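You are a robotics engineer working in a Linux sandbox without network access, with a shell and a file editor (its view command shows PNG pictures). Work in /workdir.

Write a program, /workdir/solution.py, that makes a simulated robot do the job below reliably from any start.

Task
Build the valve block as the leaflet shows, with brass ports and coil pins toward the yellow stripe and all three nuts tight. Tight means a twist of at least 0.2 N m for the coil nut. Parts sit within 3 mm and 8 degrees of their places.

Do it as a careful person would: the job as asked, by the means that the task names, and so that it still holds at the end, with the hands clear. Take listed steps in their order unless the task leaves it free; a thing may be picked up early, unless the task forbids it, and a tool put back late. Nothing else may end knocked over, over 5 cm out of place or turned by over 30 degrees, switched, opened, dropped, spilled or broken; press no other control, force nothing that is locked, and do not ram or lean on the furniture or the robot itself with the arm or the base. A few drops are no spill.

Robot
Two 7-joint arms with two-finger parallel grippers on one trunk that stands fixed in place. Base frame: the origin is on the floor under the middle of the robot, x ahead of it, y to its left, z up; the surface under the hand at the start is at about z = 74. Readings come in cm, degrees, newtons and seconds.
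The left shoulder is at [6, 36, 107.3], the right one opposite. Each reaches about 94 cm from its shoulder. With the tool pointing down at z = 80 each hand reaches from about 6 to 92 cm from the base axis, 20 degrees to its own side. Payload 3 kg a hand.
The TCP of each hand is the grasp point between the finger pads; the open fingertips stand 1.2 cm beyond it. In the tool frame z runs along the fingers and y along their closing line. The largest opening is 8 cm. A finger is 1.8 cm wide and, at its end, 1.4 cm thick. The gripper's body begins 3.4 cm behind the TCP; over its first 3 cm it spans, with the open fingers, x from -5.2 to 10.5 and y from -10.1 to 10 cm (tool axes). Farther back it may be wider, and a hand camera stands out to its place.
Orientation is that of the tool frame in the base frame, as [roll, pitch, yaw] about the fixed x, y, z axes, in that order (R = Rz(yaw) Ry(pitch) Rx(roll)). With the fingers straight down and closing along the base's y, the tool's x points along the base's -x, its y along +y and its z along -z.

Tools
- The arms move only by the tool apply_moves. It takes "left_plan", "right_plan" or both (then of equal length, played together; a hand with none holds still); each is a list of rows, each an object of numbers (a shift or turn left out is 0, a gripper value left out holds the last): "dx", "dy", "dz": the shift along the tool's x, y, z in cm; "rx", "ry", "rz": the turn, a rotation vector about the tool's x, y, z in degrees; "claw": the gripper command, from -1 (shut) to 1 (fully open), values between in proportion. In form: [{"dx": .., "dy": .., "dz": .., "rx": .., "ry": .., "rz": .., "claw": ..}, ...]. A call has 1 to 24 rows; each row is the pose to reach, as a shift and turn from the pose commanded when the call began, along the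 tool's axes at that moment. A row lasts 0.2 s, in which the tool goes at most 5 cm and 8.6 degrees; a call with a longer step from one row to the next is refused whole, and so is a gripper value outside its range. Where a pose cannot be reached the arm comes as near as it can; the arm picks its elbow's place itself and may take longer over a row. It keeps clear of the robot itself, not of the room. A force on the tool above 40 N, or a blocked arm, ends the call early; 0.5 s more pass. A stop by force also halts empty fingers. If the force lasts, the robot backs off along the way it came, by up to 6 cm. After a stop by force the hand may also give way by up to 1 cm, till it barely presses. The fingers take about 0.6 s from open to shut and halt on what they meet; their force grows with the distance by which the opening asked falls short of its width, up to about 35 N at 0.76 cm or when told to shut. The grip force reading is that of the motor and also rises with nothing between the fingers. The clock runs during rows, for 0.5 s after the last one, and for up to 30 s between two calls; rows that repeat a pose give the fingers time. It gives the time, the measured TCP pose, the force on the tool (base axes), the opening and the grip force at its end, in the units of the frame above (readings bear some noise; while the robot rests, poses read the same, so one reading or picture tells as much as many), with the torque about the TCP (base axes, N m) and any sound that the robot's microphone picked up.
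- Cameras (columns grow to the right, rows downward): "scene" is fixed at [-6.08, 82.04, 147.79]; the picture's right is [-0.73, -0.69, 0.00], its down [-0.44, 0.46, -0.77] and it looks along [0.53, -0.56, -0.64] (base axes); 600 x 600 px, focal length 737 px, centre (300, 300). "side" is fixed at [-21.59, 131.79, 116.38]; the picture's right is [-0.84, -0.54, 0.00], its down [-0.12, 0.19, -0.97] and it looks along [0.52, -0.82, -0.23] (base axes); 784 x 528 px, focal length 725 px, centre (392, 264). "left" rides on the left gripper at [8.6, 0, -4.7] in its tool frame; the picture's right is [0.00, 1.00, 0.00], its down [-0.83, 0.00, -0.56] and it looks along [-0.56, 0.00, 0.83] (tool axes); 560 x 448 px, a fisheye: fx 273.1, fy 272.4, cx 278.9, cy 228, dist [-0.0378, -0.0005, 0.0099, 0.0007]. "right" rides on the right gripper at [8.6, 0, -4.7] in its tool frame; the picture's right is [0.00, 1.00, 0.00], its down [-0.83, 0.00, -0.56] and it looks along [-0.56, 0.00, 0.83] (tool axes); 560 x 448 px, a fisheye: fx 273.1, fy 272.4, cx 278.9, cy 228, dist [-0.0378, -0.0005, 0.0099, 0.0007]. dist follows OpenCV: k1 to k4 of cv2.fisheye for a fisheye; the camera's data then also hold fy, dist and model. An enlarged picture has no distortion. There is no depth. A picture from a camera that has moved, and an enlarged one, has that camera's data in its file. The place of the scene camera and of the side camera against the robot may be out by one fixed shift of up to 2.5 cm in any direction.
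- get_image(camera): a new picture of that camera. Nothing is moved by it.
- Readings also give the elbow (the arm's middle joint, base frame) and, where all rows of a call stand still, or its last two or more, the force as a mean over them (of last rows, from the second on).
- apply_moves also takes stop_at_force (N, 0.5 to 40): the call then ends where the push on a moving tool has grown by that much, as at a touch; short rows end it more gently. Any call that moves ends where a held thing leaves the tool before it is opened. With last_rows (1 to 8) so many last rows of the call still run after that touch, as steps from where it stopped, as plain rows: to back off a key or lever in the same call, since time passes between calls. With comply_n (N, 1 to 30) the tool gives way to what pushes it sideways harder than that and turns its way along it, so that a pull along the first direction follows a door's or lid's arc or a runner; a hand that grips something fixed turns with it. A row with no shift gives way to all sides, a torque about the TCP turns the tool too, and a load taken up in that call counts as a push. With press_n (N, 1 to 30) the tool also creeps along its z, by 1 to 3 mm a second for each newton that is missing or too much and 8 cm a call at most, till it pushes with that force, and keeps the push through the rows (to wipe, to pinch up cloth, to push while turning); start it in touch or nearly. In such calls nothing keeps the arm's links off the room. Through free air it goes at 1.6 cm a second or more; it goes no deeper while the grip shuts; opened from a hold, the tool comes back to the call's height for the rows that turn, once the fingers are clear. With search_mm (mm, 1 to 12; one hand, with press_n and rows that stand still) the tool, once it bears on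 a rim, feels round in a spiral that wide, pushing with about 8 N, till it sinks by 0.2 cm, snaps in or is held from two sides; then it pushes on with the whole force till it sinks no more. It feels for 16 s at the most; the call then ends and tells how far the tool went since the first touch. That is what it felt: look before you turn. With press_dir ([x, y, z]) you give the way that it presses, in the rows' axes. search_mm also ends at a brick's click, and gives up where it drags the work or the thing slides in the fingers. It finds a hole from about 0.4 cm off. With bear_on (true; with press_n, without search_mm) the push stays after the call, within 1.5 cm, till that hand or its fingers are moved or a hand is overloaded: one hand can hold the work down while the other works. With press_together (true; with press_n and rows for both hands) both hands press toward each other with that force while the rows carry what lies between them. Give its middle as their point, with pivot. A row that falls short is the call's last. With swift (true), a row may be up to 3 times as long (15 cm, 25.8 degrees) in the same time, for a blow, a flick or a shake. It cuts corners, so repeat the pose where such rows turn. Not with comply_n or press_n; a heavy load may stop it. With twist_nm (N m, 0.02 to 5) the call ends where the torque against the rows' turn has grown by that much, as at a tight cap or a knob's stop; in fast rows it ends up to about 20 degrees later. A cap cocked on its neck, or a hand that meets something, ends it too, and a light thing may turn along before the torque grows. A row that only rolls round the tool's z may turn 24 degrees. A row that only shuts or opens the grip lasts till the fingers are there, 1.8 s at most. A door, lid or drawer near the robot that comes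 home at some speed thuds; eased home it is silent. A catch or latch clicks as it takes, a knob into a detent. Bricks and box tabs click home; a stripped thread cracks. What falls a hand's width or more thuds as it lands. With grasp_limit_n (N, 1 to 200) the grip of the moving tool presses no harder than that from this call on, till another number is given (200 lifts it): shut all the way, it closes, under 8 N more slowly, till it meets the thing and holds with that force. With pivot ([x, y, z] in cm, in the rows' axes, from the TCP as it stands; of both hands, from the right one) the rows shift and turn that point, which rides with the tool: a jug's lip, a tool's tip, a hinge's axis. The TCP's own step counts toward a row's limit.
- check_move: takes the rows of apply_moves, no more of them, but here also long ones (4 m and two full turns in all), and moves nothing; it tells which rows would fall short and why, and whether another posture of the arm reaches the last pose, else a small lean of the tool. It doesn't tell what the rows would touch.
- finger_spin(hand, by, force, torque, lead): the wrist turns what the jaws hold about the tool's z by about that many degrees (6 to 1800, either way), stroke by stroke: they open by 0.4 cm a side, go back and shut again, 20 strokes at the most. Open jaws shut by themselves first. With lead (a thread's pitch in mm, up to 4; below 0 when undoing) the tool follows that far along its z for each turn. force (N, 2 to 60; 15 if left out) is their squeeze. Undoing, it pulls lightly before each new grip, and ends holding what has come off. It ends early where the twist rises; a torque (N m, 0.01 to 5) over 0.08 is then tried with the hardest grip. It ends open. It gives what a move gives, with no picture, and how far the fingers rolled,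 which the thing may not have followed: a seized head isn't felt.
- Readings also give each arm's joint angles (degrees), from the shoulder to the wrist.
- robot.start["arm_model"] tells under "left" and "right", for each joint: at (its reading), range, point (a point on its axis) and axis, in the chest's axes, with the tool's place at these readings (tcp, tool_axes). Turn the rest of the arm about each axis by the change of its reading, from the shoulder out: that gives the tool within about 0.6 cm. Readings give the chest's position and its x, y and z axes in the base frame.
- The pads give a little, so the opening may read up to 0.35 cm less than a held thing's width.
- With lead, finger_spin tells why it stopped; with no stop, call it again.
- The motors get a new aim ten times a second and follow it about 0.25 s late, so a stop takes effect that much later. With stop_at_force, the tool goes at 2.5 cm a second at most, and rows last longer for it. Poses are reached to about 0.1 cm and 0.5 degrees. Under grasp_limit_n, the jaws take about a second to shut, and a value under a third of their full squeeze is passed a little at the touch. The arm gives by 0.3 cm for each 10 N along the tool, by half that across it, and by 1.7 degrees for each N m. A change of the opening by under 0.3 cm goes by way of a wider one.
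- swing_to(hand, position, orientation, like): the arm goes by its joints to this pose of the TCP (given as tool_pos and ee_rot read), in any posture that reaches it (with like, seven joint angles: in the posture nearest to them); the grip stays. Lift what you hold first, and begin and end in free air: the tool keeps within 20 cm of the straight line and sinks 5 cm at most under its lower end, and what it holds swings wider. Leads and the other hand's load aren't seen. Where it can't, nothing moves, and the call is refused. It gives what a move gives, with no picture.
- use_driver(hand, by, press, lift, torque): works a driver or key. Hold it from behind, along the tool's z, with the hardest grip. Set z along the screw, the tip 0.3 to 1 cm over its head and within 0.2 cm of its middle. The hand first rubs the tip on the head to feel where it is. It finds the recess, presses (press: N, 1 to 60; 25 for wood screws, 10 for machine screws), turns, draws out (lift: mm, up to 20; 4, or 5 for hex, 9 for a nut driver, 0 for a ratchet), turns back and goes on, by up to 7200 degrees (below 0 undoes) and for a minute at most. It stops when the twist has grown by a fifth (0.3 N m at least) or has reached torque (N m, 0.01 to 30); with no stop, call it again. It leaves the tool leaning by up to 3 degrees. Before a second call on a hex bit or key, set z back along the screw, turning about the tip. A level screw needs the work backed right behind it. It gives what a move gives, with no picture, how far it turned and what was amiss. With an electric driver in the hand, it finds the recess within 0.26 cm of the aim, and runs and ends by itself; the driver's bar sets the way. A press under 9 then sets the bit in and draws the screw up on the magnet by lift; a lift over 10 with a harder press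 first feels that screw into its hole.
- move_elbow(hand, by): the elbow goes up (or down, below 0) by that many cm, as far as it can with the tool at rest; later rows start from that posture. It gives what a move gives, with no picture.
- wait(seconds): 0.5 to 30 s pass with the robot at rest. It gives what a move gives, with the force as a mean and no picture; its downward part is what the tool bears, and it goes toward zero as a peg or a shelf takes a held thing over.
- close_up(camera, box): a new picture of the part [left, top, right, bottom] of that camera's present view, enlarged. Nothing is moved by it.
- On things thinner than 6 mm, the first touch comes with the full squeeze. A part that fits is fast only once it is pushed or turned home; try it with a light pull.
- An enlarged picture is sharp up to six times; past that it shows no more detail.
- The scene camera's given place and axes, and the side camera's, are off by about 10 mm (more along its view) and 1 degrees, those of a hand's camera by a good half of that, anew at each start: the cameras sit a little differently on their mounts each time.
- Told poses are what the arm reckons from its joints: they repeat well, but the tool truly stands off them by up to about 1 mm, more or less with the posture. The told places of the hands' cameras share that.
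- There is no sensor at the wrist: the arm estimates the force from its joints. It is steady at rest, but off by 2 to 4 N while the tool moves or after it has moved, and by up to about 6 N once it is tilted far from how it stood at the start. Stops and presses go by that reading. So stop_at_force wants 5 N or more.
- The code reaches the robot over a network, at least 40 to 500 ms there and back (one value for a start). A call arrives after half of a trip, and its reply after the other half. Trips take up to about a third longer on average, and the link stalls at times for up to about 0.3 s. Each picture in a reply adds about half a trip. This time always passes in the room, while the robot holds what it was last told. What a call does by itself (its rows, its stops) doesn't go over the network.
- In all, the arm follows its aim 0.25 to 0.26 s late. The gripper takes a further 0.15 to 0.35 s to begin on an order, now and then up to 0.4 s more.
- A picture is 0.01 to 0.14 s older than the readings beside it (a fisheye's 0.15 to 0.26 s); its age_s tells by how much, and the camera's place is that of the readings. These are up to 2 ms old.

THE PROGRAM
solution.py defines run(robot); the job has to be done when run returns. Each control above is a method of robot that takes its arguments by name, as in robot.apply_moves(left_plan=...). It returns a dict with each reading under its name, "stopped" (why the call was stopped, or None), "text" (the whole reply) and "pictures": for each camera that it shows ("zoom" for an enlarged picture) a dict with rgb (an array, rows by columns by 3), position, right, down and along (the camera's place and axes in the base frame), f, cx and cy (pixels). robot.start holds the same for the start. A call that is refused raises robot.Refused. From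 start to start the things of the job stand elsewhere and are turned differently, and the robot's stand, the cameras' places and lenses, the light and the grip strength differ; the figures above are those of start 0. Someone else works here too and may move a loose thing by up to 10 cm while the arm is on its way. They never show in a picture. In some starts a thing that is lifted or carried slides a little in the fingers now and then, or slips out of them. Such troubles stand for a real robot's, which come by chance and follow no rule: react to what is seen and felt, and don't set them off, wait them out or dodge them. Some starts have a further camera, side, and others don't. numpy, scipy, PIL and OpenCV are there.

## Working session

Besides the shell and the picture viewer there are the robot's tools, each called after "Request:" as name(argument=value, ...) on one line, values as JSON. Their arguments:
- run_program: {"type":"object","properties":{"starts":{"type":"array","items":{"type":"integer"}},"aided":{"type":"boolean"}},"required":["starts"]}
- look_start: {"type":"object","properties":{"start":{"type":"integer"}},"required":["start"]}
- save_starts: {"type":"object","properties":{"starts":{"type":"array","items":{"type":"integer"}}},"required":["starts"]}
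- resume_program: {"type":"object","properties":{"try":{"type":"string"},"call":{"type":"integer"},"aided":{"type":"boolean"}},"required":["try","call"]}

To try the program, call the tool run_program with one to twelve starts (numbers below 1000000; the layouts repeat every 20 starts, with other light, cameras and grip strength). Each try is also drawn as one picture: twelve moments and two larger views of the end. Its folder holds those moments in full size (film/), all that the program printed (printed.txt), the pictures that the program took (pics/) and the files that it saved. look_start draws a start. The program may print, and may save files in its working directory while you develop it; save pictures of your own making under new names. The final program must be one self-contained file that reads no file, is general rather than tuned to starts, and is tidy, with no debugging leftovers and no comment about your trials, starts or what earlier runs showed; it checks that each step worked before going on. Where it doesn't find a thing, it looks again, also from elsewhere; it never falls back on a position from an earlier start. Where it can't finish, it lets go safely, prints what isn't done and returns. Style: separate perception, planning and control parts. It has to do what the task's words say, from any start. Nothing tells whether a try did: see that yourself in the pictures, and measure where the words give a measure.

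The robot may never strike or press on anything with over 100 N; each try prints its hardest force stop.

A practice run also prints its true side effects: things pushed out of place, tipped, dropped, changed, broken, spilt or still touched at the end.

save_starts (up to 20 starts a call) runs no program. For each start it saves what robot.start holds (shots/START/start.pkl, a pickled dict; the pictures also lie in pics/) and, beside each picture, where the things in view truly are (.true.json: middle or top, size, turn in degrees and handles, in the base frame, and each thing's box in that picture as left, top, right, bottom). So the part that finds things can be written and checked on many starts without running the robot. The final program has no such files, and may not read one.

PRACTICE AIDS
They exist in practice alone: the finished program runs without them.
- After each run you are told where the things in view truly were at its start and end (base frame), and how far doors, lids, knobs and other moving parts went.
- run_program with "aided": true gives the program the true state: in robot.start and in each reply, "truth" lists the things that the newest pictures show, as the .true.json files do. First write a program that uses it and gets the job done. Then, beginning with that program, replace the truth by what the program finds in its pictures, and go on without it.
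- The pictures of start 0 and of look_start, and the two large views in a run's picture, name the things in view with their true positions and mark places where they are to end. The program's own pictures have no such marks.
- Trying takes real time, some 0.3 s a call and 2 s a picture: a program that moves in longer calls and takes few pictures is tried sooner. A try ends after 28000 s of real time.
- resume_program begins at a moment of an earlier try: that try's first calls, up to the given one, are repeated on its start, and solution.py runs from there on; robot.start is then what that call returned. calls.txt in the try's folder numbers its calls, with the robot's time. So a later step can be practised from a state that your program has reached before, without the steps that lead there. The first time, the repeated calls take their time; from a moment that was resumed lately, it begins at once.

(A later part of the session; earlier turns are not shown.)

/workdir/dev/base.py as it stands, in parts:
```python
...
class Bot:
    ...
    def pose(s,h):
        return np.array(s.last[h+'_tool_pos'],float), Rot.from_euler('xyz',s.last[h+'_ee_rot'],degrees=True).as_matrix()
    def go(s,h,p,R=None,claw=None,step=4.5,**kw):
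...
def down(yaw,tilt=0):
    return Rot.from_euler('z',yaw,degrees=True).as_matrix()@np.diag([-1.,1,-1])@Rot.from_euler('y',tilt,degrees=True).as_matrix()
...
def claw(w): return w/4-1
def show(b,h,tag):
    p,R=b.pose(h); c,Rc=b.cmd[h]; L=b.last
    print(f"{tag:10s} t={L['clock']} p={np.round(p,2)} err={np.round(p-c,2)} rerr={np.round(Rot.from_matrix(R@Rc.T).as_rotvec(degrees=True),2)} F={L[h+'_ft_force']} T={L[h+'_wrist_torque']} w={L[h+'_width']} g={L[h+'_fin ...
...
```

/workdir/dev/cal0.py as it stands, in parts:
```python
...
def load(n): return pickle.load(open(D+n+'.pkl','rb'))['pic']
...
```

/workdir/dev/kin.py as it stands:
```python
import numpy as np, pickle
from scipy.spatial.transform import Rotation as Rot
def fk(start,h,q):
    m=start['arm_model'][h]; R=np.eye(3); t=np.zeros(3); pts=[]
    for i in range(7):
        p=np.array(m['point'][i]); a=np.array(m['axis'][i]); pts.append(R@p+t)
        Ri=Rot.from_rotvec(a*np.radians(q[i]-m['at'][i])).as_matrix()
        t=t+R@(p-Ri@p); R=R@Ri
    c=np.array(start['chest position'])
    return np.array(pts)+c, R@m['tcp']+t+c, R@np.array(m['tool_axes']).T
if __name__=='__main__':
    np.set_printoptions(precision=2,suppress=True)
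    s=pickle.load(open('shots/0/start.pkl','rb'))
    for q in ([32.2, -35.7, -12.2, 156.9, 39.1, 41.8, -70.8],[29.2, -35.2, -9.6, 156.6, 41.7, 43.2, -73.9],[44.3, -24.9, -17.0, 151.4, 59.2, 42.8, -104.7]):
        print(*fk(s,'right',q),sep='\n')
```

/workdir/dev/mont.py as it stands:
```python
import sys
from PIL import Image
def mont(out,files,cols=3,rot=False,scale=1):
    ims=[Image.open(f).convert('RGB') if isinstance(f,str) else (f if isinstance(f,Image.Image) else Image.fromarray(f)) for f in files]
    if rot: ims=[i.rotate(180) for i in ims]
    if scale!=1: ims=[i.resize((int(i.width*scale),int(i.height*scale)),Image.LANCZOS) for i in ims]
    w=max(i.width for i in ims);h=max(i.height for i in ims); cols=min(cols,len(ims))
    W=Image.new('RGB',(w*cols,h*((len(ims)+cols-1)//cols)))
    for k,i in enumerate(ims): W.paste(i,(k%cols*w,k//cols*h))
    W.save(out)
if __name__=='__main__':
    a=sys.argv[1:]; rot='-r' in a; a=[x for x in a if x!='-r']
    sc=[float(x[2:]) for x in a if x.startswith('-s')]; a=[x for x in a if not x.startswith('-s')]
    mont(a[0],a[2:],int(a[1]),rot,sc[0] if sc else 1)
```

View /workdir/view/a.png

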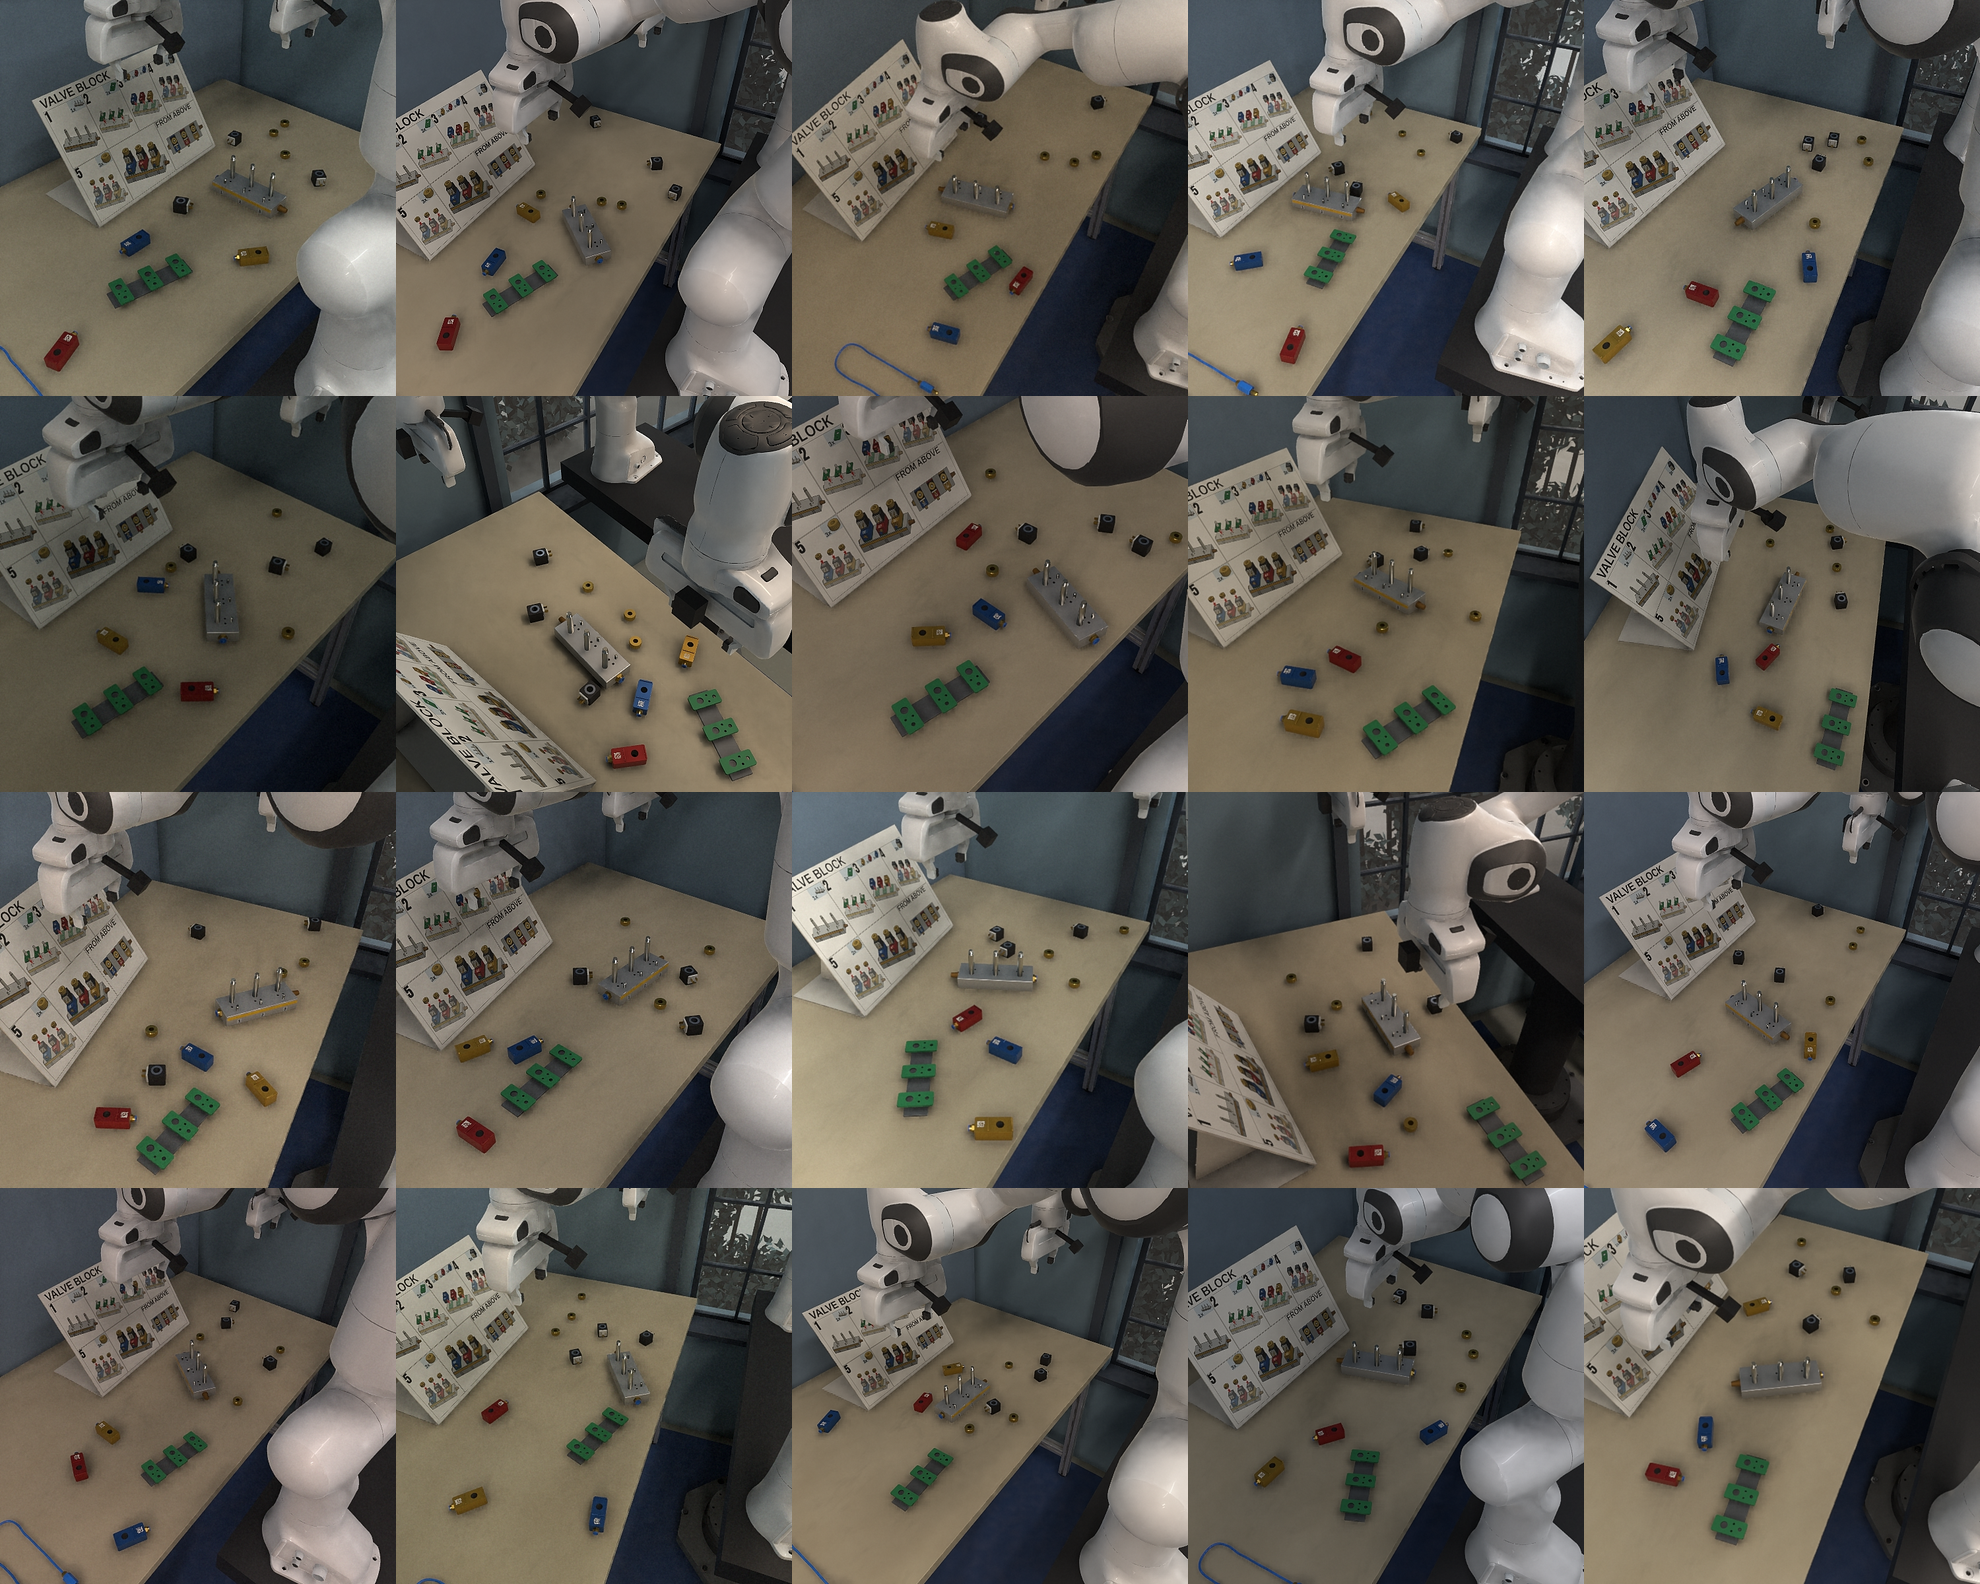

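```bash
cd /workdir; cut -c1-230 runs/010_start0/printed.txt; wc -l runs/010_start0/calls.txt; sed -n 75,135p runs/010_start0/calls.txt | cut -c1-150
```

```text
[('valve manifold', [46.6, 7.9, 78.5], -176.0, 0), ('solenoid coil', [41.8, 7.1, 80.8], -177.0, 0), ('seal plate', [41.8, 7.5, 77.0], -176.0, 0), ('valve body', [41.7, 8.0, 78.4], -176.0, 0)]
at         t=118.1 p=[ 50.81 -12.01  75.62] err=[ 0.   -0.02  0.06] rerr=[-0.  -0.  -0.1] F=[0.0, -0.7, -0.4] T=[-0.05, 0.06, 0.05] w=4.16 g=0.1  
shut       t=120.0 p=[ 50.81 -11.99  75.62] err=[0.   0.   0.06] rerr=[-0.   0.1  0. ] F=[-0.5, -0.6, -1.0] T=[-0.07, 0.0, 0.05] w=2.52 g=34.8  
lift       t=122.2 p=[ 50.79 -11.97  88.01] err=[-0.02  0.02  0.01] rerr=[0.1 0.1 0. ] F=[-1.6, -0.4, -1.2] T=[0.1, -0.16, -0.03] w=2.52 g=35.2  
hover      t=125.8 p=[41.94  6.57 86.36] err=[ 0.13  0.02 -0.01] rerr=[-0.22 -0.01 -0.3 ] F=[-0.6, 0.1, 0.2] T=[-0.1, -0.06, 0.05] w=2.52 g=34.7  
hover      t=127.0 p=[41.85  6.58 85.36] err=[ 0.12  0.04 -0.01] rerr=[-0.22 -0.01 -0.3 ] F=[-0.6, -0.6, -0.5] T=[-0.1, -0.01, -0.02] w=2.52 g=35.0  
hover      t=128.1 p=[41.77  6.6  84.8 ] err=[ 0.06  0.08 -0.08] rerr=[-0.22 -0.01 -0.3 ] F=[-1.5, 0.7, -0.3] T=[-0.21, -0.12, 0.02] w=2.52 g=34.7  
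on         t=129.8 p=[41.8   6.58 84.53] err=[0.07 0.09 0.01] rerr=[-0.14  0.04 -0.3 ] F=[-3.0, 2.1, 4.0] T=[-0.02, 0.08, 0.07] w=2.52 g=34.6  
132.9 [41.73, 6.5, 84.46] [179.9, 0.2, 29.4] [-5.8, 1.3, 3.7] [0.07, -0.02, -0.02] 2.52 -101.7  
136.2 [41.84, 6.58, 84.39] [-179.8, -0.2, -149.8] [-0.7, 0.3, -1.7] [-0.15, -0.08, -0.06] 3.61 69.8  
139.6 [41.75, 6.51, 84.3] [-180.0, 0.1, 29.4] [-3.5, 0.7, 1.7] [-0.06, 0.18, -0.1] 2.52 -100.4  
142.8 [41.83, 6.5, 84.3] [-179.6, 0.0, -149.8] [-0.6, 0.2, -0.1] [-0.14, 0.04, -0.04] 3.64 70.5  
146.4 [41.83, 6.53, 84.23] [-180.0, 0.3, 29.6] [-1.3, -0.5, 0.6] [0.11, -0.07, 0.06] 2.52 -101.1  
149.4 [41.83, 6.51, 84.24] [-179.8, -0.2, -149.9] [-0.5, 0.4, -0.3] [-0.3, 0.06, -0.13] 3.64 69.8  
152.8 [41.77, 6.51, 84.16] [180.0, 0.0, 29.6] [-0.1, 0.5, 0.6] [-0.03, 0.15, -0.03] 2.52 -99.6  
155.9 [41.86, 6.53, 84.16] [-179.7, 0.0, -149.8] [-0.5, -0.9, -0.7] [0.0, -0.1, -0.04] 3.64 70.4  
159.4 [41.72, 6.49, 84.09] [-179.9, 0.4, 29.2] [-3.4, 0.2, 0.2] [-0.01, -0.06, -0.06] 2.52 -101.0  
162.2 [41.88, 6.52, 84.08] [-179.6, 0.0, -150.0] [-0.5, -0.4, -0.9] [-0.09, -0.07, -0.07] 3.64 69.7  
165.7 [41.69, 6.49, 84.02] [-179.7, 0.3, 29.7] [-3.9, -0.5, 1.8] [0.15, 0.19, 0.04] 2.52 -99.5  
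168.7 [41.87, 6.49, 84.0] [179.9, -0.3, -149.6] [-0.8, -0.5, -0.6] [0.0, -0.02, 0.01] 3.61 70.2  
172.3 [41.76, 6.5, 83.92] [-180.0, 0.1, 29.6] [-5.2, -0.2, 2.3] [-0.1, -0.01, -0.02] 2.52 -99.9  
175.2 [41.84, 6.53, 83.92] [-179.8, -0.1, -149.9] [-1.5, -0.5, -1.4] [-0.01, -0.05, -0.14] 3.64 69.6  
178.7 [41.85, 6.52, 83.84] [-179.9, 0.1, 29.8] [-0.8, -0.4, -0.1] [-0.1, -0.06, -0.02] 2.52 -98.8  
181.8 [41.85, 6.5, 83.87] [-179.8, -0.2, -149.9] [-0.9, -0.2, -0.5] [-0.11, 0.07, -0.1] 3.64 69.8  
185.3 [41.77, 6.53, 83.74] [180.0, 0.1, 29.5] [-2.7, 1.1, 0.3] [-0.12, -0.04, -0.05] 2.52 -99.6  
188.2 [41.86, 6.51, 83.79] [-179.9, -0.2, -149.9] [-0.4, 0.0, -1.2] [-0.09, 0.12, -0.06] 3.64 69.4  
191.4 [41.82, 6.5, 83.71] [180.0, 0.1, 29.8] [-0.6, -1.1, 0.2] [-0.03, -0.1, 0.0] 2.52 -98.4  
194.5 [41.85, 6.46, 83.7] [-179.8, -0.2, -150.0] [-1.9, 0.7, -0.2] [-0.29, -0.15, 0.03] 3.64 69.8  
HOLD
196.2 [41.87, 6.54, 83.69] [-179.8, 0.1, 129.4] [-1.0, -0.5, 0.6] [0.02, -0.07, 0.1] 3.64 -5.8  
over       t=200.3 p=[54.68  1.54 86.76] err=[ 0.06  0.06 -0.04] rerr=[-0.09 -0.19  0.33] F=[0.3, -0.7, 1.8] T=[-0.09, -0.15, -0.16] w=0.0 g=25.9  
down       t=205.2 p=[54.6   2.52 76.8 ] err=[0.04 0.04 0.  ] rerr=[ 0.01 -0.19  0.03] F=[-0.3, -1.2, 0.5] T=[-0.1, 0.04, 0.02] w=0.0 g=25.5  
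in         t=206.8 p=[54.53  3.48 76.78] err=[ 0.03  0.   -0.02] rerr=[ 0.01 -0.19  0.03] F=[-0.5, -2.6, 0.3] T=[0.1, -0.16, 0.04] w=0.0 g=25.4  
       [('manifold', [46.6, 7.8, 78.5], -177.0), ('coil nut', [41.8, 6.5, 82.9], -153.0)]
left hand would fall short: row 4, 5, 6, 7, 8, 9, 10, 11, 12, 13 (row 4: the arm would meet the other arm; short by 0.0 cm and 15.0 degrees; no clear posture reaches the last pose from here; it does with the tool turned by [-6.0, 
4 every row is in reach every row is in reach
6 every row is in reach every row is in reach
8 every row is in reach every row is in reach
10 every row is in reach every row is in reach
212.2 [41.83, 6.51, 83.69] [-179.8, 0.1, 129.7] [-2.1, -1.0, -0.4] [0.02, -0.08, 0.04] 2.47 -5.4  
213.6 [41.83, 6.51, 83.69] [-179.9, 0.1, 119.8] [-0.4, -1.0, -0.1] [-0.03, -0.03, -0.13] 2.47 -14.6  
214.8 [41.83, 6.51, 83.68] [-179.9, 0.1, 110.0] [-0.8, -0.9, 0.3] [0.04, 0.0, -0.07] 2.47 -23.7  
       [('manifold', [46.6, 7.8, 78.5], -177.0), ('coil nut', [41.8, 6.5, 82.9], -173.0)]
216.7 [41.83, 6.51, 83.68] [-179.9, 0.0, 100.1] [-1.1, 0.1, 0.2] [-0.01, 0.06, 0.07] 2.47 -32.9  
218.0 [41.82, 6.59, 83.67] [-179.9, 0.0, 90.6] [-3.6, 1.7, 0.8] [-0.05, -0.08, 0.4] 2.47 -41.6  
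       [('manifold', [46.7, 7.8, 78.5], -178.0), ('coil nut', [41.8, 6.6, 82.9], 168.0)]
219.8 [41.82, 6.54, 83.67] [179.9, 0.1, 83.9] [-1.7, 1.2, 0.2] [-0.11, -0.09, 0.15] 2.52 -47.8  
220.8 [41.82, 6.54, 83.67] [179.9, 0.1, 83.8] [-1.2, 0.7, -0.4] [-0.14, 0.01, 0.15] 2.5 -47.8  
       [('manifold', [46.7, 7.8, 78.5], -179.0), ('coil nut', [41.8, 6.7, 82.9], 166.0)]
222.4 [41.82, 6.54, 83.67] [179.8, 0.1, 83.8] [-0.6, 1.6, -0.1] [-0.1, 0.02, 0.17] 2.5 -47.7  
223.4 [41.82, 6.55, 83.67] [179.8, 0.1, 83.8] [-1.0, 1.9, 0.1] [-0.23, 0.09, 0.14] 2.5 -47.7  
       [('manifold', [46.7, 7.8, 78.5], -179.0), ('coil nut', [41.8, 6.7, 82.9], 166.0)]
       [('manifold', [46.7, 7.8, 78.5], -179.0), ('coil nut', [41.8, 6.7, 82.9], 166.0)]
226.9 [41.78, 6.52, 83.63] [-179.6, 0.2, 143.4] [-1.3, -0.5, -0.9] [-0.11, -0.09, -0.08] 3.59 7.2  
228.3 [41.8, 6.53, 83.63] [-179.7, 0.2, 143.3] [-0.4, -0.1, 0.6] [-0.01, -0.08, 0.06] 2.52 7.2  
229.6 [41.81, 6.57, 83.63] [-179.9, 0.0, 133.8] [-0.4, 0.2, -0.6] [-0.05, 0.03, 0.19] 2.52 -1.4  
230.8 [41.8, 6.55, 83.64] [180.0, 0.0, 123.6] [-0.2, -0.8, -0.8] [0.13, 0.04, -0.06] 2.47 -10.7  
       [('manifold', [46.6, 7.8, 78.5], -179.0), ('coil nut', [41.7, 6.7, 82.9], 166.0)]
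232.7 [41.86, 6.56, 83.65] [-180.0, -0.1, 114.0] [-2.1, 1.7, -0.3] [0.04, -0.2, 0.25] 2.5 -19.6  
233.9 [41.83, 6.49, 83.66] [-180.0, 0.0, 103.9] [-0.2, 0.9, 0.8] [-0.3, 0.07, 0.02] 2.52 -30.0  
       [('manifold', [46.6, 7.9, 78.5], -179.0), ('coil nut', [41.7, 6.8, 82.9], 164.0)]
235.7 [41.8, 6.46, 83.66] [180.0, 0.0, 93.4] [-1.3, -0.4, 0.6] [-0.13, 0.17, -0.13] 2.5 -39.7  
237.0 [41.83, 6.59, 83.65] [180.0, -0.1, 84.5] [-1.1, 1.6, -0.7] [-0.09, -0.08, 0.24] 2.47 -48.0  
       [('manifold', [46.8, 8.0, 78.5], 180.0), ('coil nut', [41.8, 7.1, 82.9], 163.0)]
238.6 [41.82, 6.59, 83.65] [-180.0, -0.1, 84.2] [-1.6, 1.4, -0.9] [-0.07, -0.19, 0.21] 2.47 -48.4  
239.6 [41.82, 6.58, 83.65] [180.0, -0.1, 84.1] [-3.4, 3.8, 1.8] [-0.05, 0.13, 0.08] 2.47 -48.5  
       [('manifold', [46.8, 8.0, 78.5], 180.0), ('coil nut', [41.8, 7.0, 82.9], 162.0)]
       [('manifold', [46.8, 8.0, 78.5], 180.0), ('coil nut', [41.8, 7.0, 82.9], 162.0)]
242.9 [41.79, 6.46, 83.67] [-179.8, 0.3, 143.6] [-0.5, 0.8, -0.8] [-0.17, 0.02, 0.0] 3.59 6.9  
244.3 [41.84, 6.51, 83.7] [-179.8, 0.3, 143.5] [0.6, 1.3, 0.1] [0.06, -0.12, -0.05] 2.5 6.8  
245.6 [41.83, 6.51, 83.7] [-179.9, 0.2, 134.0] [-0.9, -0.9, -1.0] [-0.07, 0.0, 0.03] 2.52 -2.0  
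246.9 [41.81, 6.46, 83.7] [180.0, 0.2, 123.6] [-2.7, -1.4, 0.1] [0.02, -0.15, 0.02] 2.5 -11.6  
248.2 [41.89, 6.62, 83.72] [-179.8, 0.2, 114.4] [-0.4, 0.0, 2.0] [0.03, -0.04, 0.4] 2.47 -20.8  
249.4 [41.82, 6.51, 83.73] [180.0, 0.2, 103.9] [-1.9, 0.1, 2.5] [-0.06, 0.13, 0.25] 2.52 -30.1  
250.7 [41.72, 6.46, 83.74] [180.0, 0.0, 93.5] [-4.2, -2.4, 3.9] [0.13, 0.11, 0.06] 2.5 -39.5  
251.9 [41.67, 6.48, 83.74] [180.0, -0.1, 84.3] [-5.3, 0.7, 4.3] [-0.16, -0.01, 0.23] 2.44 -47.9  
253.3 [41.67, 6.49, 83.74] [-179.9, 0.0, 83.9] [-6.1, -0.5, 3.3] [0.03, -0.15, 0.23] 2.44 -48.7  
254.3 [41.67, 6.49, 83.74] [-179.9, 0.0, 83.7] [-4.6, 0.0, 4.3] [0.06, 0.06, 0.23] 2.44 -48.7  
       [('manifold', [46.6, 8.1, 78.5], 179.0), ('coil nut', [41.7, 7.1, 82.9], 161.0)]
257.5 [41.83, 6.51, 83.64] [-179.8, 0.1, 131.7] [-0.5, -1.7, -1.1] [0.24, 0.08, -0.03] 3.64 -4.2 stopped in row 5 (left hand): the arm was blocked (arm near the other arm); the commanded  

right_width: 0.0
right_finger_force: 25.1
right_joint angles: [2.3, 46.6, 33.0, 116.0, -12.0, 14.1, -57.6]
right_elbow: [33.51, -30.4, 123.98]
chest position: [-0.0, 0.01, 107.29]
chest axes: [[1.0, 0.0, 0.0], [0.0, 1.0, 0.0], [0.0, 0.0, 1.0]]
stops so far: 1
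fingers rolled: 0.0
strokes: 0
stopped: the wrist has no room to roll
       [('manifold', [46.4, 7.9, 78.5], -180.0), ('coil nut', [41.5, 6.9, 82.9], 162.0)]

right_width: 0.0
right_finger_force: 25.7
right_joint angles: [2.3, 46.6, 33.0, 116.1, -12.0, 14.1, -57.6]
right_elbow: [33.51, -30.4, 123.98]
chest position: [-0.0, 0.01, 107.29]
chest axes: [[1.0, 0.0, 0.0], [0.0, 1.0, 0.0], [0.0, 0.0, 1.0]]
stops so far: 1
fingers rolled: 0.0
strokes: 0
stopped: the wrist has no room to roll
       [('manifold', [46.4, 7.9, 78.5], -180.0), ('coil nut', [41.5, 6.9, 82.9], 162.0)]
UNDO
265.2 [41.86, 6.52, 83.64] [179.8, 0.0, 131.7] [0.4, 0.0, 0.8] [0.09, 0.28, -0.02] 2.52 -3.4  
266.5 [41.86, 6.52, 83.64] [179.7, 0.0, 132.1] [1.3, 0.3, 0.3] [-0.06, 0.31, -0.27] 2.52 -2.8  
267.8 [41.86, 6.52, 83.64] [179.8, 0.0, 132.3] [0.8, -0.2, -0.5] [0.09, 0.05, -0.03] 2.52 -2.7  
269.0 [41.86, 6.52, 83.64] [179.8, 0.0, 132.3] [-0.4, -0.1, -1.1] [-0.09, 0.13, -0.21] 2.52 -2.7  
270.2 [41.86, 6.52, 83.64] [179.8, 0.0, 132.4] [0.0, 0.9, -0.7] [-0.13, 0.27, 0.0] 2.52 -2.7  
271.6 [41.86, 6.52, 83.64] [179.8, 0.0, 132.4] [-0.9, -0.2, -0.1] [0.14, -0.04, -0.03] 2.52 -2.7  
272.9 [41.86, 6.52, 83.64] [179.8, 0.0, 132.4] [-1.6, -1.0, 0.9] [0.01, -0.12, -0.09] 2.52 -2.7  
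       [('manifold', [46.4, 7.9, 78.5], -180.0), ('coil nut', [41.5, 6.9, 82.9], 162.0)]
275.0 [41.83, 6.46, 85.81] [179.8, 0.1, 132.4] [-0.8, 0.1, -0.4] [-0.13, -0.07, -0.09] 3.64 -4.2  
182 runs/010_start0/calls.txt
75 110.1 s apply_moves
76 111.7 s apply_moves
77 112.0 s close_up
78 113.9 s apply_moves
79 114.3 s get_image
80 115.8 s apply_moves
81 118.1 s apply_moves
82 120.0 s apply_moves
83 122.2 s apply_moves
84 124.0 s apply_moves
85 125.8 s apply_moves
86 127.0 s apply_moves
87 128.1 s apply_moves
88 129.8 s apply_moves
89 132.9 s apply_moves
90 136.2 s apply_moves
91 139.6 s apply_moves
92 142.8 s apply_moves
93 146.4 s apply_moves
94 149.4 s apply_moves
95 152.8 s apply_moves
96 155.9 s apply_moves
97 159.4 s apply_moves
98 162.2 s apply_moves
99 165.7 s apply_moves
100 168.7 s apply_moves
101 172.3 s apply_moves
102 175.2 s apply_moves
103 178.7 s apply_moves
104 181.8 s apply_moves
105 185.3 s apply_moves
106 188.2 s apply_moves
107 191.4 s apply_moves
108 194.5 s apply_moves
109 196.2 s apply_moves
110 200.3 s apply_moves
111 205.2 s apply_moves
112 206.8 s apply_moves
113 207.2 s get_image
114 207.7 s check_move
115 208.1 s check_move
116 208.5 s check_move
117 208.8 s check_move
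118 209.2 s check_move
119 209.6 s check_move
120 210.0 s check_move
121 210.3 s check_move
122 210.7 s check_move
123 212.2 s apply_moves
124 213.6 s apply_moves
125 214.8 s apply_moves
126 215.3 s get_image
127 216.7 s apply_moves
128 218.0 s apply_moves
129 218.3 s get_image
130 219.8 s apply_moves
131 220.8 s apply_moves
132 221.2 s get_image
133 222.4 s apply_moves
134 223.4 s apply_moves
135 223.7 s get_image
```

```bash
cd /workdir; python3 -c "
import pickle,numpy as np
s=pickle.load(open('shots/0/start.pkl','rb'))
print(s.keys()); print(s['arm_model']); print({k:v for k,v in s['pictures']['left'].items() if k!='rgb'}); print(s['text'][:1500])"
```

```text
dict_keys(['stopped', 'text', 'clock', 'left_tool_pos', 'left_ee_rot', 'left_ft_force', 'left_wrist_torque', 'left_width', 'left_finger_force', 'left_joint angles', 'left_elbow', 'right_tool_pos', 'right_ee_rot', 'right_ft_force', 'right_wrist_torque', 'right_width', 'right_finger_force', 'right_joint angles', 'right_elbow', 'chest position', 'chest axes', 'pictures', 'arm_model'])
{'left': {'at': [7.9, 1.61, 2.55, 113.86, -0.07, 64.47, 10.49], 'range': [[-164.0, 164.0], [-99.0, 99.0], [-164.0, 164.0], [6.0, 174.0], [-164.0, 164.0], [-33.0, 179.0], [-209.0, 119.0]], 'point': [[6.0, 36.0, 0.0], [6.0, 36.0, 0.0], [6.88, 35.88, 31.59], [14.99, 34.38, 31.36], [52.57, 27.44, 22.29], [52.57, 27.44, 22.29], [61.23, 25.84, 11.59]], 'axis': [[0.0, 0.0, -1.0], [0.1374, 0.9905, 0.0], [-0.0279, 0.0039, -0.9996], [0.1813, 0.9834, -0.0013], [-0.8877, 0.1642, 0.4301], [0.1818, 0.9833, -0.0001], [-0.0008, 0.0003, 1.0]], 'slides': [False, False, False, False, False, False, False], 'tcp': [61.24, 25.84, 1.59], 'tool_axes': [[-1.0, -0.0002, -0.0008], [-0.0002, 1.0, -0.0003], [0.0008, -0.0003, -1.0]]}, 'right': {'at': [16.19, -2.65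, 4.51, 126.74, 0.24, 55.88, 20.53], 'range': [[-164.0, 164.0], [-99.0, 99.0], [-164.0, 164.0], [6.0, 174.0], [-164.0, 164.0], [-33.0, 179.0], [-209.0, 119.0]], 'point': [[6.0, -36.0, 0.0], [6.0, -36.0, 0.0], [4.6, -36.41, 31.57], [12.31, -33.49, 31.95], [46.4, -20.67, 17.25], [46.4, -20.67, 17.25], [54.64, -17.58, 6.55]], 'axis': [[0.0, 0.0, 1.0], [-0.2789, 0.9603, 0.0], [-0.0444, -0.0129, 0.9989], [-0.3535, 0.9354, -0.0036], [0.7753, 0.2908, -0.5607], [-0.3513, 0.9363, -0.0001], [0.0003, 0.0, -1.0]], 'slides': [False, False, False, False, False, False, False], 'tcp': [54.64, -17.58, -3.45], 'tool_axes': [[-1.0, -0.0007, -0.0003], [-0.0007, 1.0, 0.0], [0.0003, 0.0, -1.0]]}}
{'position': array([ 52.67,  25.82, 113.65]), 'right': array([-1.2e-03,  1.0e+00, -4.0e-04]), 'down': array([0.8272, 0.0011, 0.5618]), 'along': array([ 5.618e-01,  3.000e-04, -8.273e-01]), 'f': 273.1, 'cx': 278.9, 'cy': 228.0, 'fy': 272.4, 'dist': array([-0.0378, -0.0005,  0.0099,  0.0007]), 'model': 'fisheye', 'age_s': 0.196}
clock: 0.0
left_tool_pos: [61.23, 25.85, 108.88]
left_ee_rot: [-180.0, 0.0, 180.0]
left_ft_force: [0.0, 0.0, 0.0]
left_wrist_torque: [0.0, 0.0, 0.0]
left_width: 8.01
left_finger_force: 0.1
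left_joint angles: [7.9, 1.6, 2.5, 113.9, -0.1, 64.5, 10.5]
left_elbow: [15.0, 34.42, 138.7]
right_tool_pos: [54.65, -17.54, 103.85]
right_ee_rot: [180.0, 0.0, -179.9]
right_ft_force: [0.0, 0.0, 0.0]
right_wrist_torque: [0.0, 0.0, 0.0]
right_width: 8.01
right_finger_force: 0.0
right_joint angles: [16.2, -2.6, 4.5, 126.7, 0.2, 55.9, 20.5]
right_elbow: [12.31, -33.49, 139.21]
chest position: [-0.0, 0.01, 107.29]
chest axes: [[1.0, 0.0004, 0.0], [-0.0004, 1.0, 0.0], [0.0, 0.0, 1.0]]
```

```bash
cd /workdir; cp dev/base.py solution.py; cat >> solution.py <<'EOF'
import re
def run(robot):
    b=Bot(robot); rng=np.random.default_rng(0); out=[]
    def rowsto(h,poses):
        p0,R0=b.cmd[h]
        return [dict(zip(('dx','dy','dz','rx','ry','rz'),map(float,np.r_[R0.T@(p-p0),Rot.from_matrix(R0.T@R).as_rotvec(degrees=True)]))) for p,R in poses]
    def first(poses):
        t=robot.check_move(left_plan=rowsto('left',poses))['text']
        m=re.search(r'short: row (\d+)',t)
        return (int(m.group(1))-1 if m else None),t
    for yawR,tiltR in [(0,0),(90,-22),(-90,45)]:
        b.go('left',[45,32,104]); b.go('right',[45,-8,92],down(yawR,tiltR),claw=-1); show(b,'right','R')
        for yawL in (0,-45,-90,-135,45,90):
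            for dz in (0,8):
              for dx in (-8,0,8):
                p=np.array([45+dx,25,92+dz]); R=down(yawL)
                if dx==-8: 
                    if yawL==45 and dz==0: b.go('left',p,down(-45))
                    b.go('left',p+[8,0,0],R,claw=claw(3.6))
                k,t=first([(p-[0,1.5*i,0],R) for i in range(24)])
                if k is None or k==0: print(yawR,yawL,dz,dx,k,t[:80]); continue
                p2=p-[0,1.5*(k-1),0]
                k2,t=first([(p2-[0,.1*i,0],R) for i in range(17)])
                if k2 is None: continue
                pf=p2-[0,.1*k2,0]
                out.append(dict(L=(pf,R),R=b.pose('right'),qR=b.last['right_joint angles'],qL=b.last['left_joint angles'],t=t,key=(yawR,tiltR,yawL,dz,dx)))
    pickle.dump(out,open('probe.pkl','wb')); print(len(out),out[-1]['t'])
EOF
```

```text
(no output)
```

Request:
run_program(starts=[13])

```text
start 13: the program ran to its end; ended at 103 s after 255 calls; force stops 0; side effects: none; picture: runs/011_start13/film.png
truly, at the start (base frame, cm): valve manifold middle [62.0, 8.5, 78.5], turned 93.0 degrees; seal plate middle [53.5, 47.8, 75.6], turned -85.0 degrees; valve body middle [69.2, 24.5, 75.2], turned -59.0 degrees; solenoid coil middle [77.8, 2.5, 75.4], turned -111.0 degrees; seal plate middle [54.1, 41.6, 75.6], turned -85.0 degrees; valve body middle [77.8, 35.8, 75.2], turned -108.0 degrees; solenoid coil middle [56.2, -21.6, 75.4], turned -16.0 degrees; seal plate middle [54.6, 35.4, 75.6], turned -85.0 degrees; valve body middle [79.3, 13.0, 75.2], turned 85.0 degrees; solenoid coil middle [50.1, 6.5, 75.4], turned -2.0 degrees; coil nut middle [68.5, 33.0, 74.7], turned -145.0 degrees; coil nut middle [78.8, -15.2, 74.7], turned 18.0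 degrees; coil nut middle [71.3, -1.8, 74.7], turned 171.0 degrees; seal rest middle [54.1, 41.6, 74.7], turned -85.0 degrees; leaflet middle [99.3, 14.5, 87.3], turned -81.0 degrees
truly, at the end (base frame, cm): valve manifold middle [62.0, 8.5, 78.5], turned 93.0 degrees; seal plate middle [53.5, 47.8, 75.6], turned -85.0 degrees; valve body middle [69.2, 24.5, 75.2], turned -59.0 degrees; solenoid coil middle [77.8, 2.5, 75.4], turned -111.0 degrees; seal plate middle [54.1, 41.6, 75.6], turned -85.0 degrees; valve body middle [77.8, 35.8, 75.2], turned -108.0 degrees; solenoid coil middle [56.2, -21.6, 75.4], turned -16.0 degrees; seal plate middle [54.6, 35.4, 75.6], turned -85.0 degrees; valve body middle [79.3, 13.0, 75.2], turned 85.0 degrees; solenoid coil middle [50.1, 6.5, 75.4], turned -2.0 degrees; coil nut middle [68.5, 33.0, 74.7], turned -145.0 degrees; coil nut middle [78.8, -15.2, 74.7], turned 18.0 degrees; coil nut middle [71.3, -1.8, 74.7], turned 171.0 degrees; seal rest middle [54.1, 41.6, 74.7], turned -85.0 degrees
R          t=3.4 p=[44.92 -8.01 92.  ] err=[-0.08 -0.01  0.  ] rerr=[-0.3 -0.   0.2] F=[-0.4, -1.5, 0.3] T=[0.12, -0.17, -0.06] w=0.0 g=16.5  
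R          t=36.4 p=[45.03 -8.04 92.04] err=[ 0.03 -0.04  0.04] rerr=[ 0.1  -0.09  0.26] F=[0.1, -0.2, -2.1] T=[-0.01, -0.02, -0.05] w=0.0 g=16.6  
R          t=73.9 p=[44.72 -7.66 92.13] err=[0. 0. 0.] rerr=[0. 0. 0.] F=[0.6, -1.7, -2.3] T=[0.11, 0.0, -0.19] w=0.0 g=17.0 stopped in row 8 (right hand): the arm was blocked (forearm on somethi {'the right forearm leant on something, up to 65 N': '', 'hardest press of base, trunk or arm so far': '64 N', 'stops so far': 1}
-90 0 0 8 None every row is in reach
-90 -45 0 8 None every row is in reach
-90 -90 0 8 None every row is in reach
-90 -135 0 8 None every row is in reach
-90 -135 8 8 None every row is in reach
-90 45 0 8 None every row is in reach
90 left hand would fall short: row 16, 17 (row 16: the arm would meet the other arm; short by 0.3 cm and 0.0 degrees; no clear posture reaches the last pose from here; it does with the tool turned by [-11.0, -11.0, 0.0] degrees about the base axes)
```

```bash
cd /workdir; python3 -c "
import pickle,numpy as np,sys
sys.path.insert(0,'dev')
from kin import fk
np.set_printoptions(precision=1,suppress=True)
o=pickle.load(open('runs/011_start13/probe.pkl','rb'))
s=pickle.load(open('shots/13/start.pkl','rb'))
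for q in sorted(set(tuple(x['qR']) for x in o)): print(q); print(*fk(s,'right',q)[:2],sep='\n')
"; python3 dev/kin.py; ls runs/011_start13/film
```

```text
(-59.1, 24.4, 83.9, 152.4, -30.6, 8.5, -84.4)
[[  6.  -36.  107.3]
 [  6.  -36.  107.3]
 [ 12.7 -47.2 136.1]
 [ 20.2 -43.7 135.7]
 [ 36.4 -22.2 107.1]
 [ 36.4 -22.2 107.1]
 [ 43.3 -11.8 101.1]]
[44.7 -7.6 92.1]
(-59.1, 24.4, 83.9, 152.4, -30.5, 8.5, -84.4)
[[  6.  -36.  107.3]
 [  6.  -36.  107.3]
 [ 12.7 -47.2 136.1]
 [ 20.2 -43.7 135.7]
 [ 36.4 -22.2 107.1]
 [ 36.4 -22.2 107.1]
 [ 43.3 -11.8 101.1]]
[44.7 -7.6 92.1]
(16.8, 0.4, 17.5, 146.0, 42.4, 27.1, -92.9)
[[  6.  -36.  107.3]
 [  6.  -36.  107.3]
 [  6.2 -35.9 138.9]
 [ 13.  -31.3 138.8]
 [ 36.2 -15.4 111.4]
 [ 36.2 -15.4 111.4]
 [ 45.  -11.8 101.4]]
[45.1 -8.  92.1]
(16.8, 0.4, 17.5, 146.0, 42.4, 27.2, -92.9)
[[  6.  -36.  107.3]
 [  6.  -36.  107.3]
 [  6.2 -35.9 138.9]
 [ 13.  -31.3 138.8]
 [ 36.2 -15.4 111.4]
 [ 36.2 -15.4 111.4]
 [ 45.  -11.7 101.4]]
[45.  -8.  92.1]
(18.4, 2.5, 17.1, 140.8, -1.4, 37.0, 36.5)
[[  6.  -36.  107.3]
 [  6.  -36.  107.3]
 [  7.3 -35.6 138.9]
 [ 14.  -30.8 138.5]
 [ 37.9 -13.3 112.7]
 [ 37.9 -13.3 112.7]
 [ 45.   -8.1 102. ]]
[45.  -8.1 92. ]
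[[  6.   -35.99 107.29]
 [  6.   -35.99 107.29]
 [ -9.6  -45.82 132.96]
 [ -3.13 -43.8  137.66]
 [ 30.48 -28.29 124.53]
 [ 30.48 -28.29 124.53]
 [ 40.65 -22.72 116.95]]
[ 42.02 -16.54 109.2 ]
[[-0.36 -0.92  0.14]
 [-0.7   0.37  0.62]
 [-0.62  0.13 -0.77]]
[[  6.   -35.99 107.29]
 [  6.   -35.99 107.29]
 [ -9.9  -44.88 133.12]
 [ -3.42 -42.83 137.81]
 [ 30.57 -28.2  124.65]
 [ 30.57 -28.2  124.65]
 [ 40.68 -22.78 116.89]]
[ 42.01 -16.56 109.18]
[[-0.35 -0.93  0.13]
 [-0.7   0.35  0.62]
 [-0.63  0.12 -0.77]]
[[  6.   -35.99 107.29]
 [  6.   -35.99 107.29]
 [ -3.52 -45.28 135.96]
 [  3.29 -42.01 139.28]
 [ 33.4  -23.09 122.6 ]
 [ 33.4  -23.09 122.6 ]
 [ 41.94 -16.37 114.  ]]
[ 41.97  -8.73 107.55]
[[ 0.   -1.    0.  ]
 [-0.65  0.    0.76]
 [-0.76 -0.   -0.65]]
00_0s.png
01_11s.png
02_17s.png
03_28s.png
04_40s.png
05_52s.png
06_57s.png
07_68s.png
08_79s.png
09_90s.png
10_97s.png
11_103s.png
```

View /workdir/runs/011_start13/film.png

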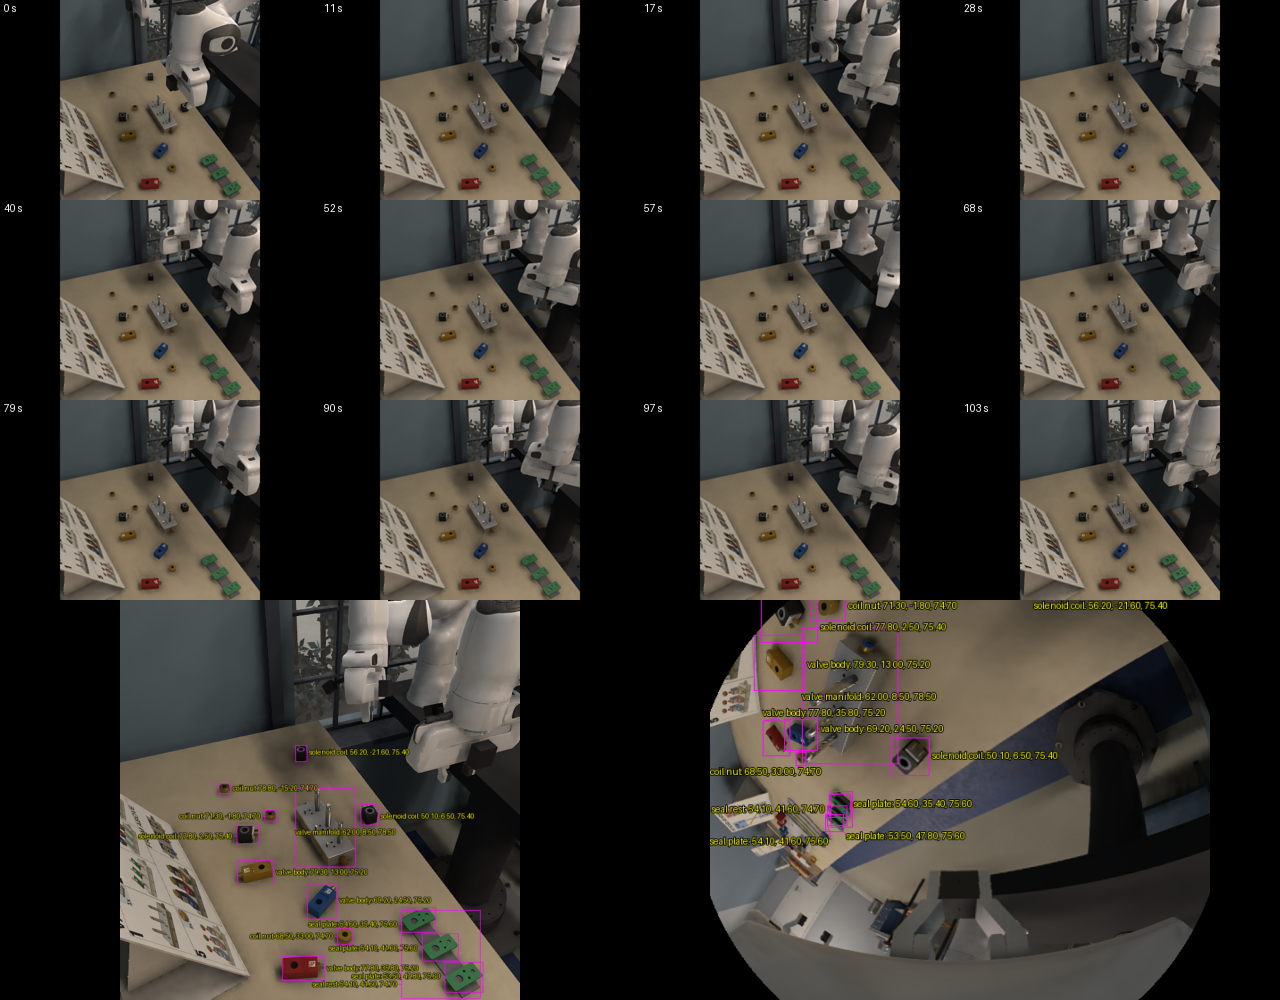

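```bash
cd /workdir; cat > dev/orth.py <<'EOF'
import pickle,numpy as np,cv2,sys
sys.path.insert(0,'dev')
from mont import mont
def ortho(p,z,x0=-20,x1=130,y0=-80,y1=90,s=3):
    X,Y=np.meshgrid(np.arange(x1,x0,-1/s),np.arange(y1,y0,-1/s),indexing='ij')
    P=np.stack([X,Y,X*0+z],-1)-p['position']
    d=P@p['along']; u=p['cx']+p['f']*(P@p['right'])/d; v=p['cy']+p['f']*(P@p['down'])/d
    u[d<1]=-9
    im=cv2.remap(p['rgb'],u.astype('f4'),v.astype('f4'),cv2.INTER_LINEAR)
    im=np.clip(im*1.5,0,255).astype('u1')
    for y in range(y0,y1,20): cv2.line(im,((y1-y)*s,0),((y1-y)*s,999),(255,255,0) if y in(0,) else (90,90,90),1); cv2.putText(im,str(y),((y1-y)*s-25,12),0,.4,(255,255,255))
    for x in range(x0,x1,20): cv2.line(im,(0,(x1-x)*s),(999,(x1-x)*s),(90,90,90),1); cv2.putText(im,str(x),(0,(x1-x)*s-2),0,.4,(255,255,255))
    return im
ims=[]
for i in (0,13,3,9):
    s=pickle.load(open(f'shots/{i}/start.pkl','rb'))
    ims+=[ortho(s['pictures']['scene'],74),ortho(s['pictures']['scene'],0),cv2.resize(s['pictures']['side']['rgb'],(510,343))]
mont('view/a.png',ims,3)
EOF
python3 dev/orth.py
```

```text
(no output)
```

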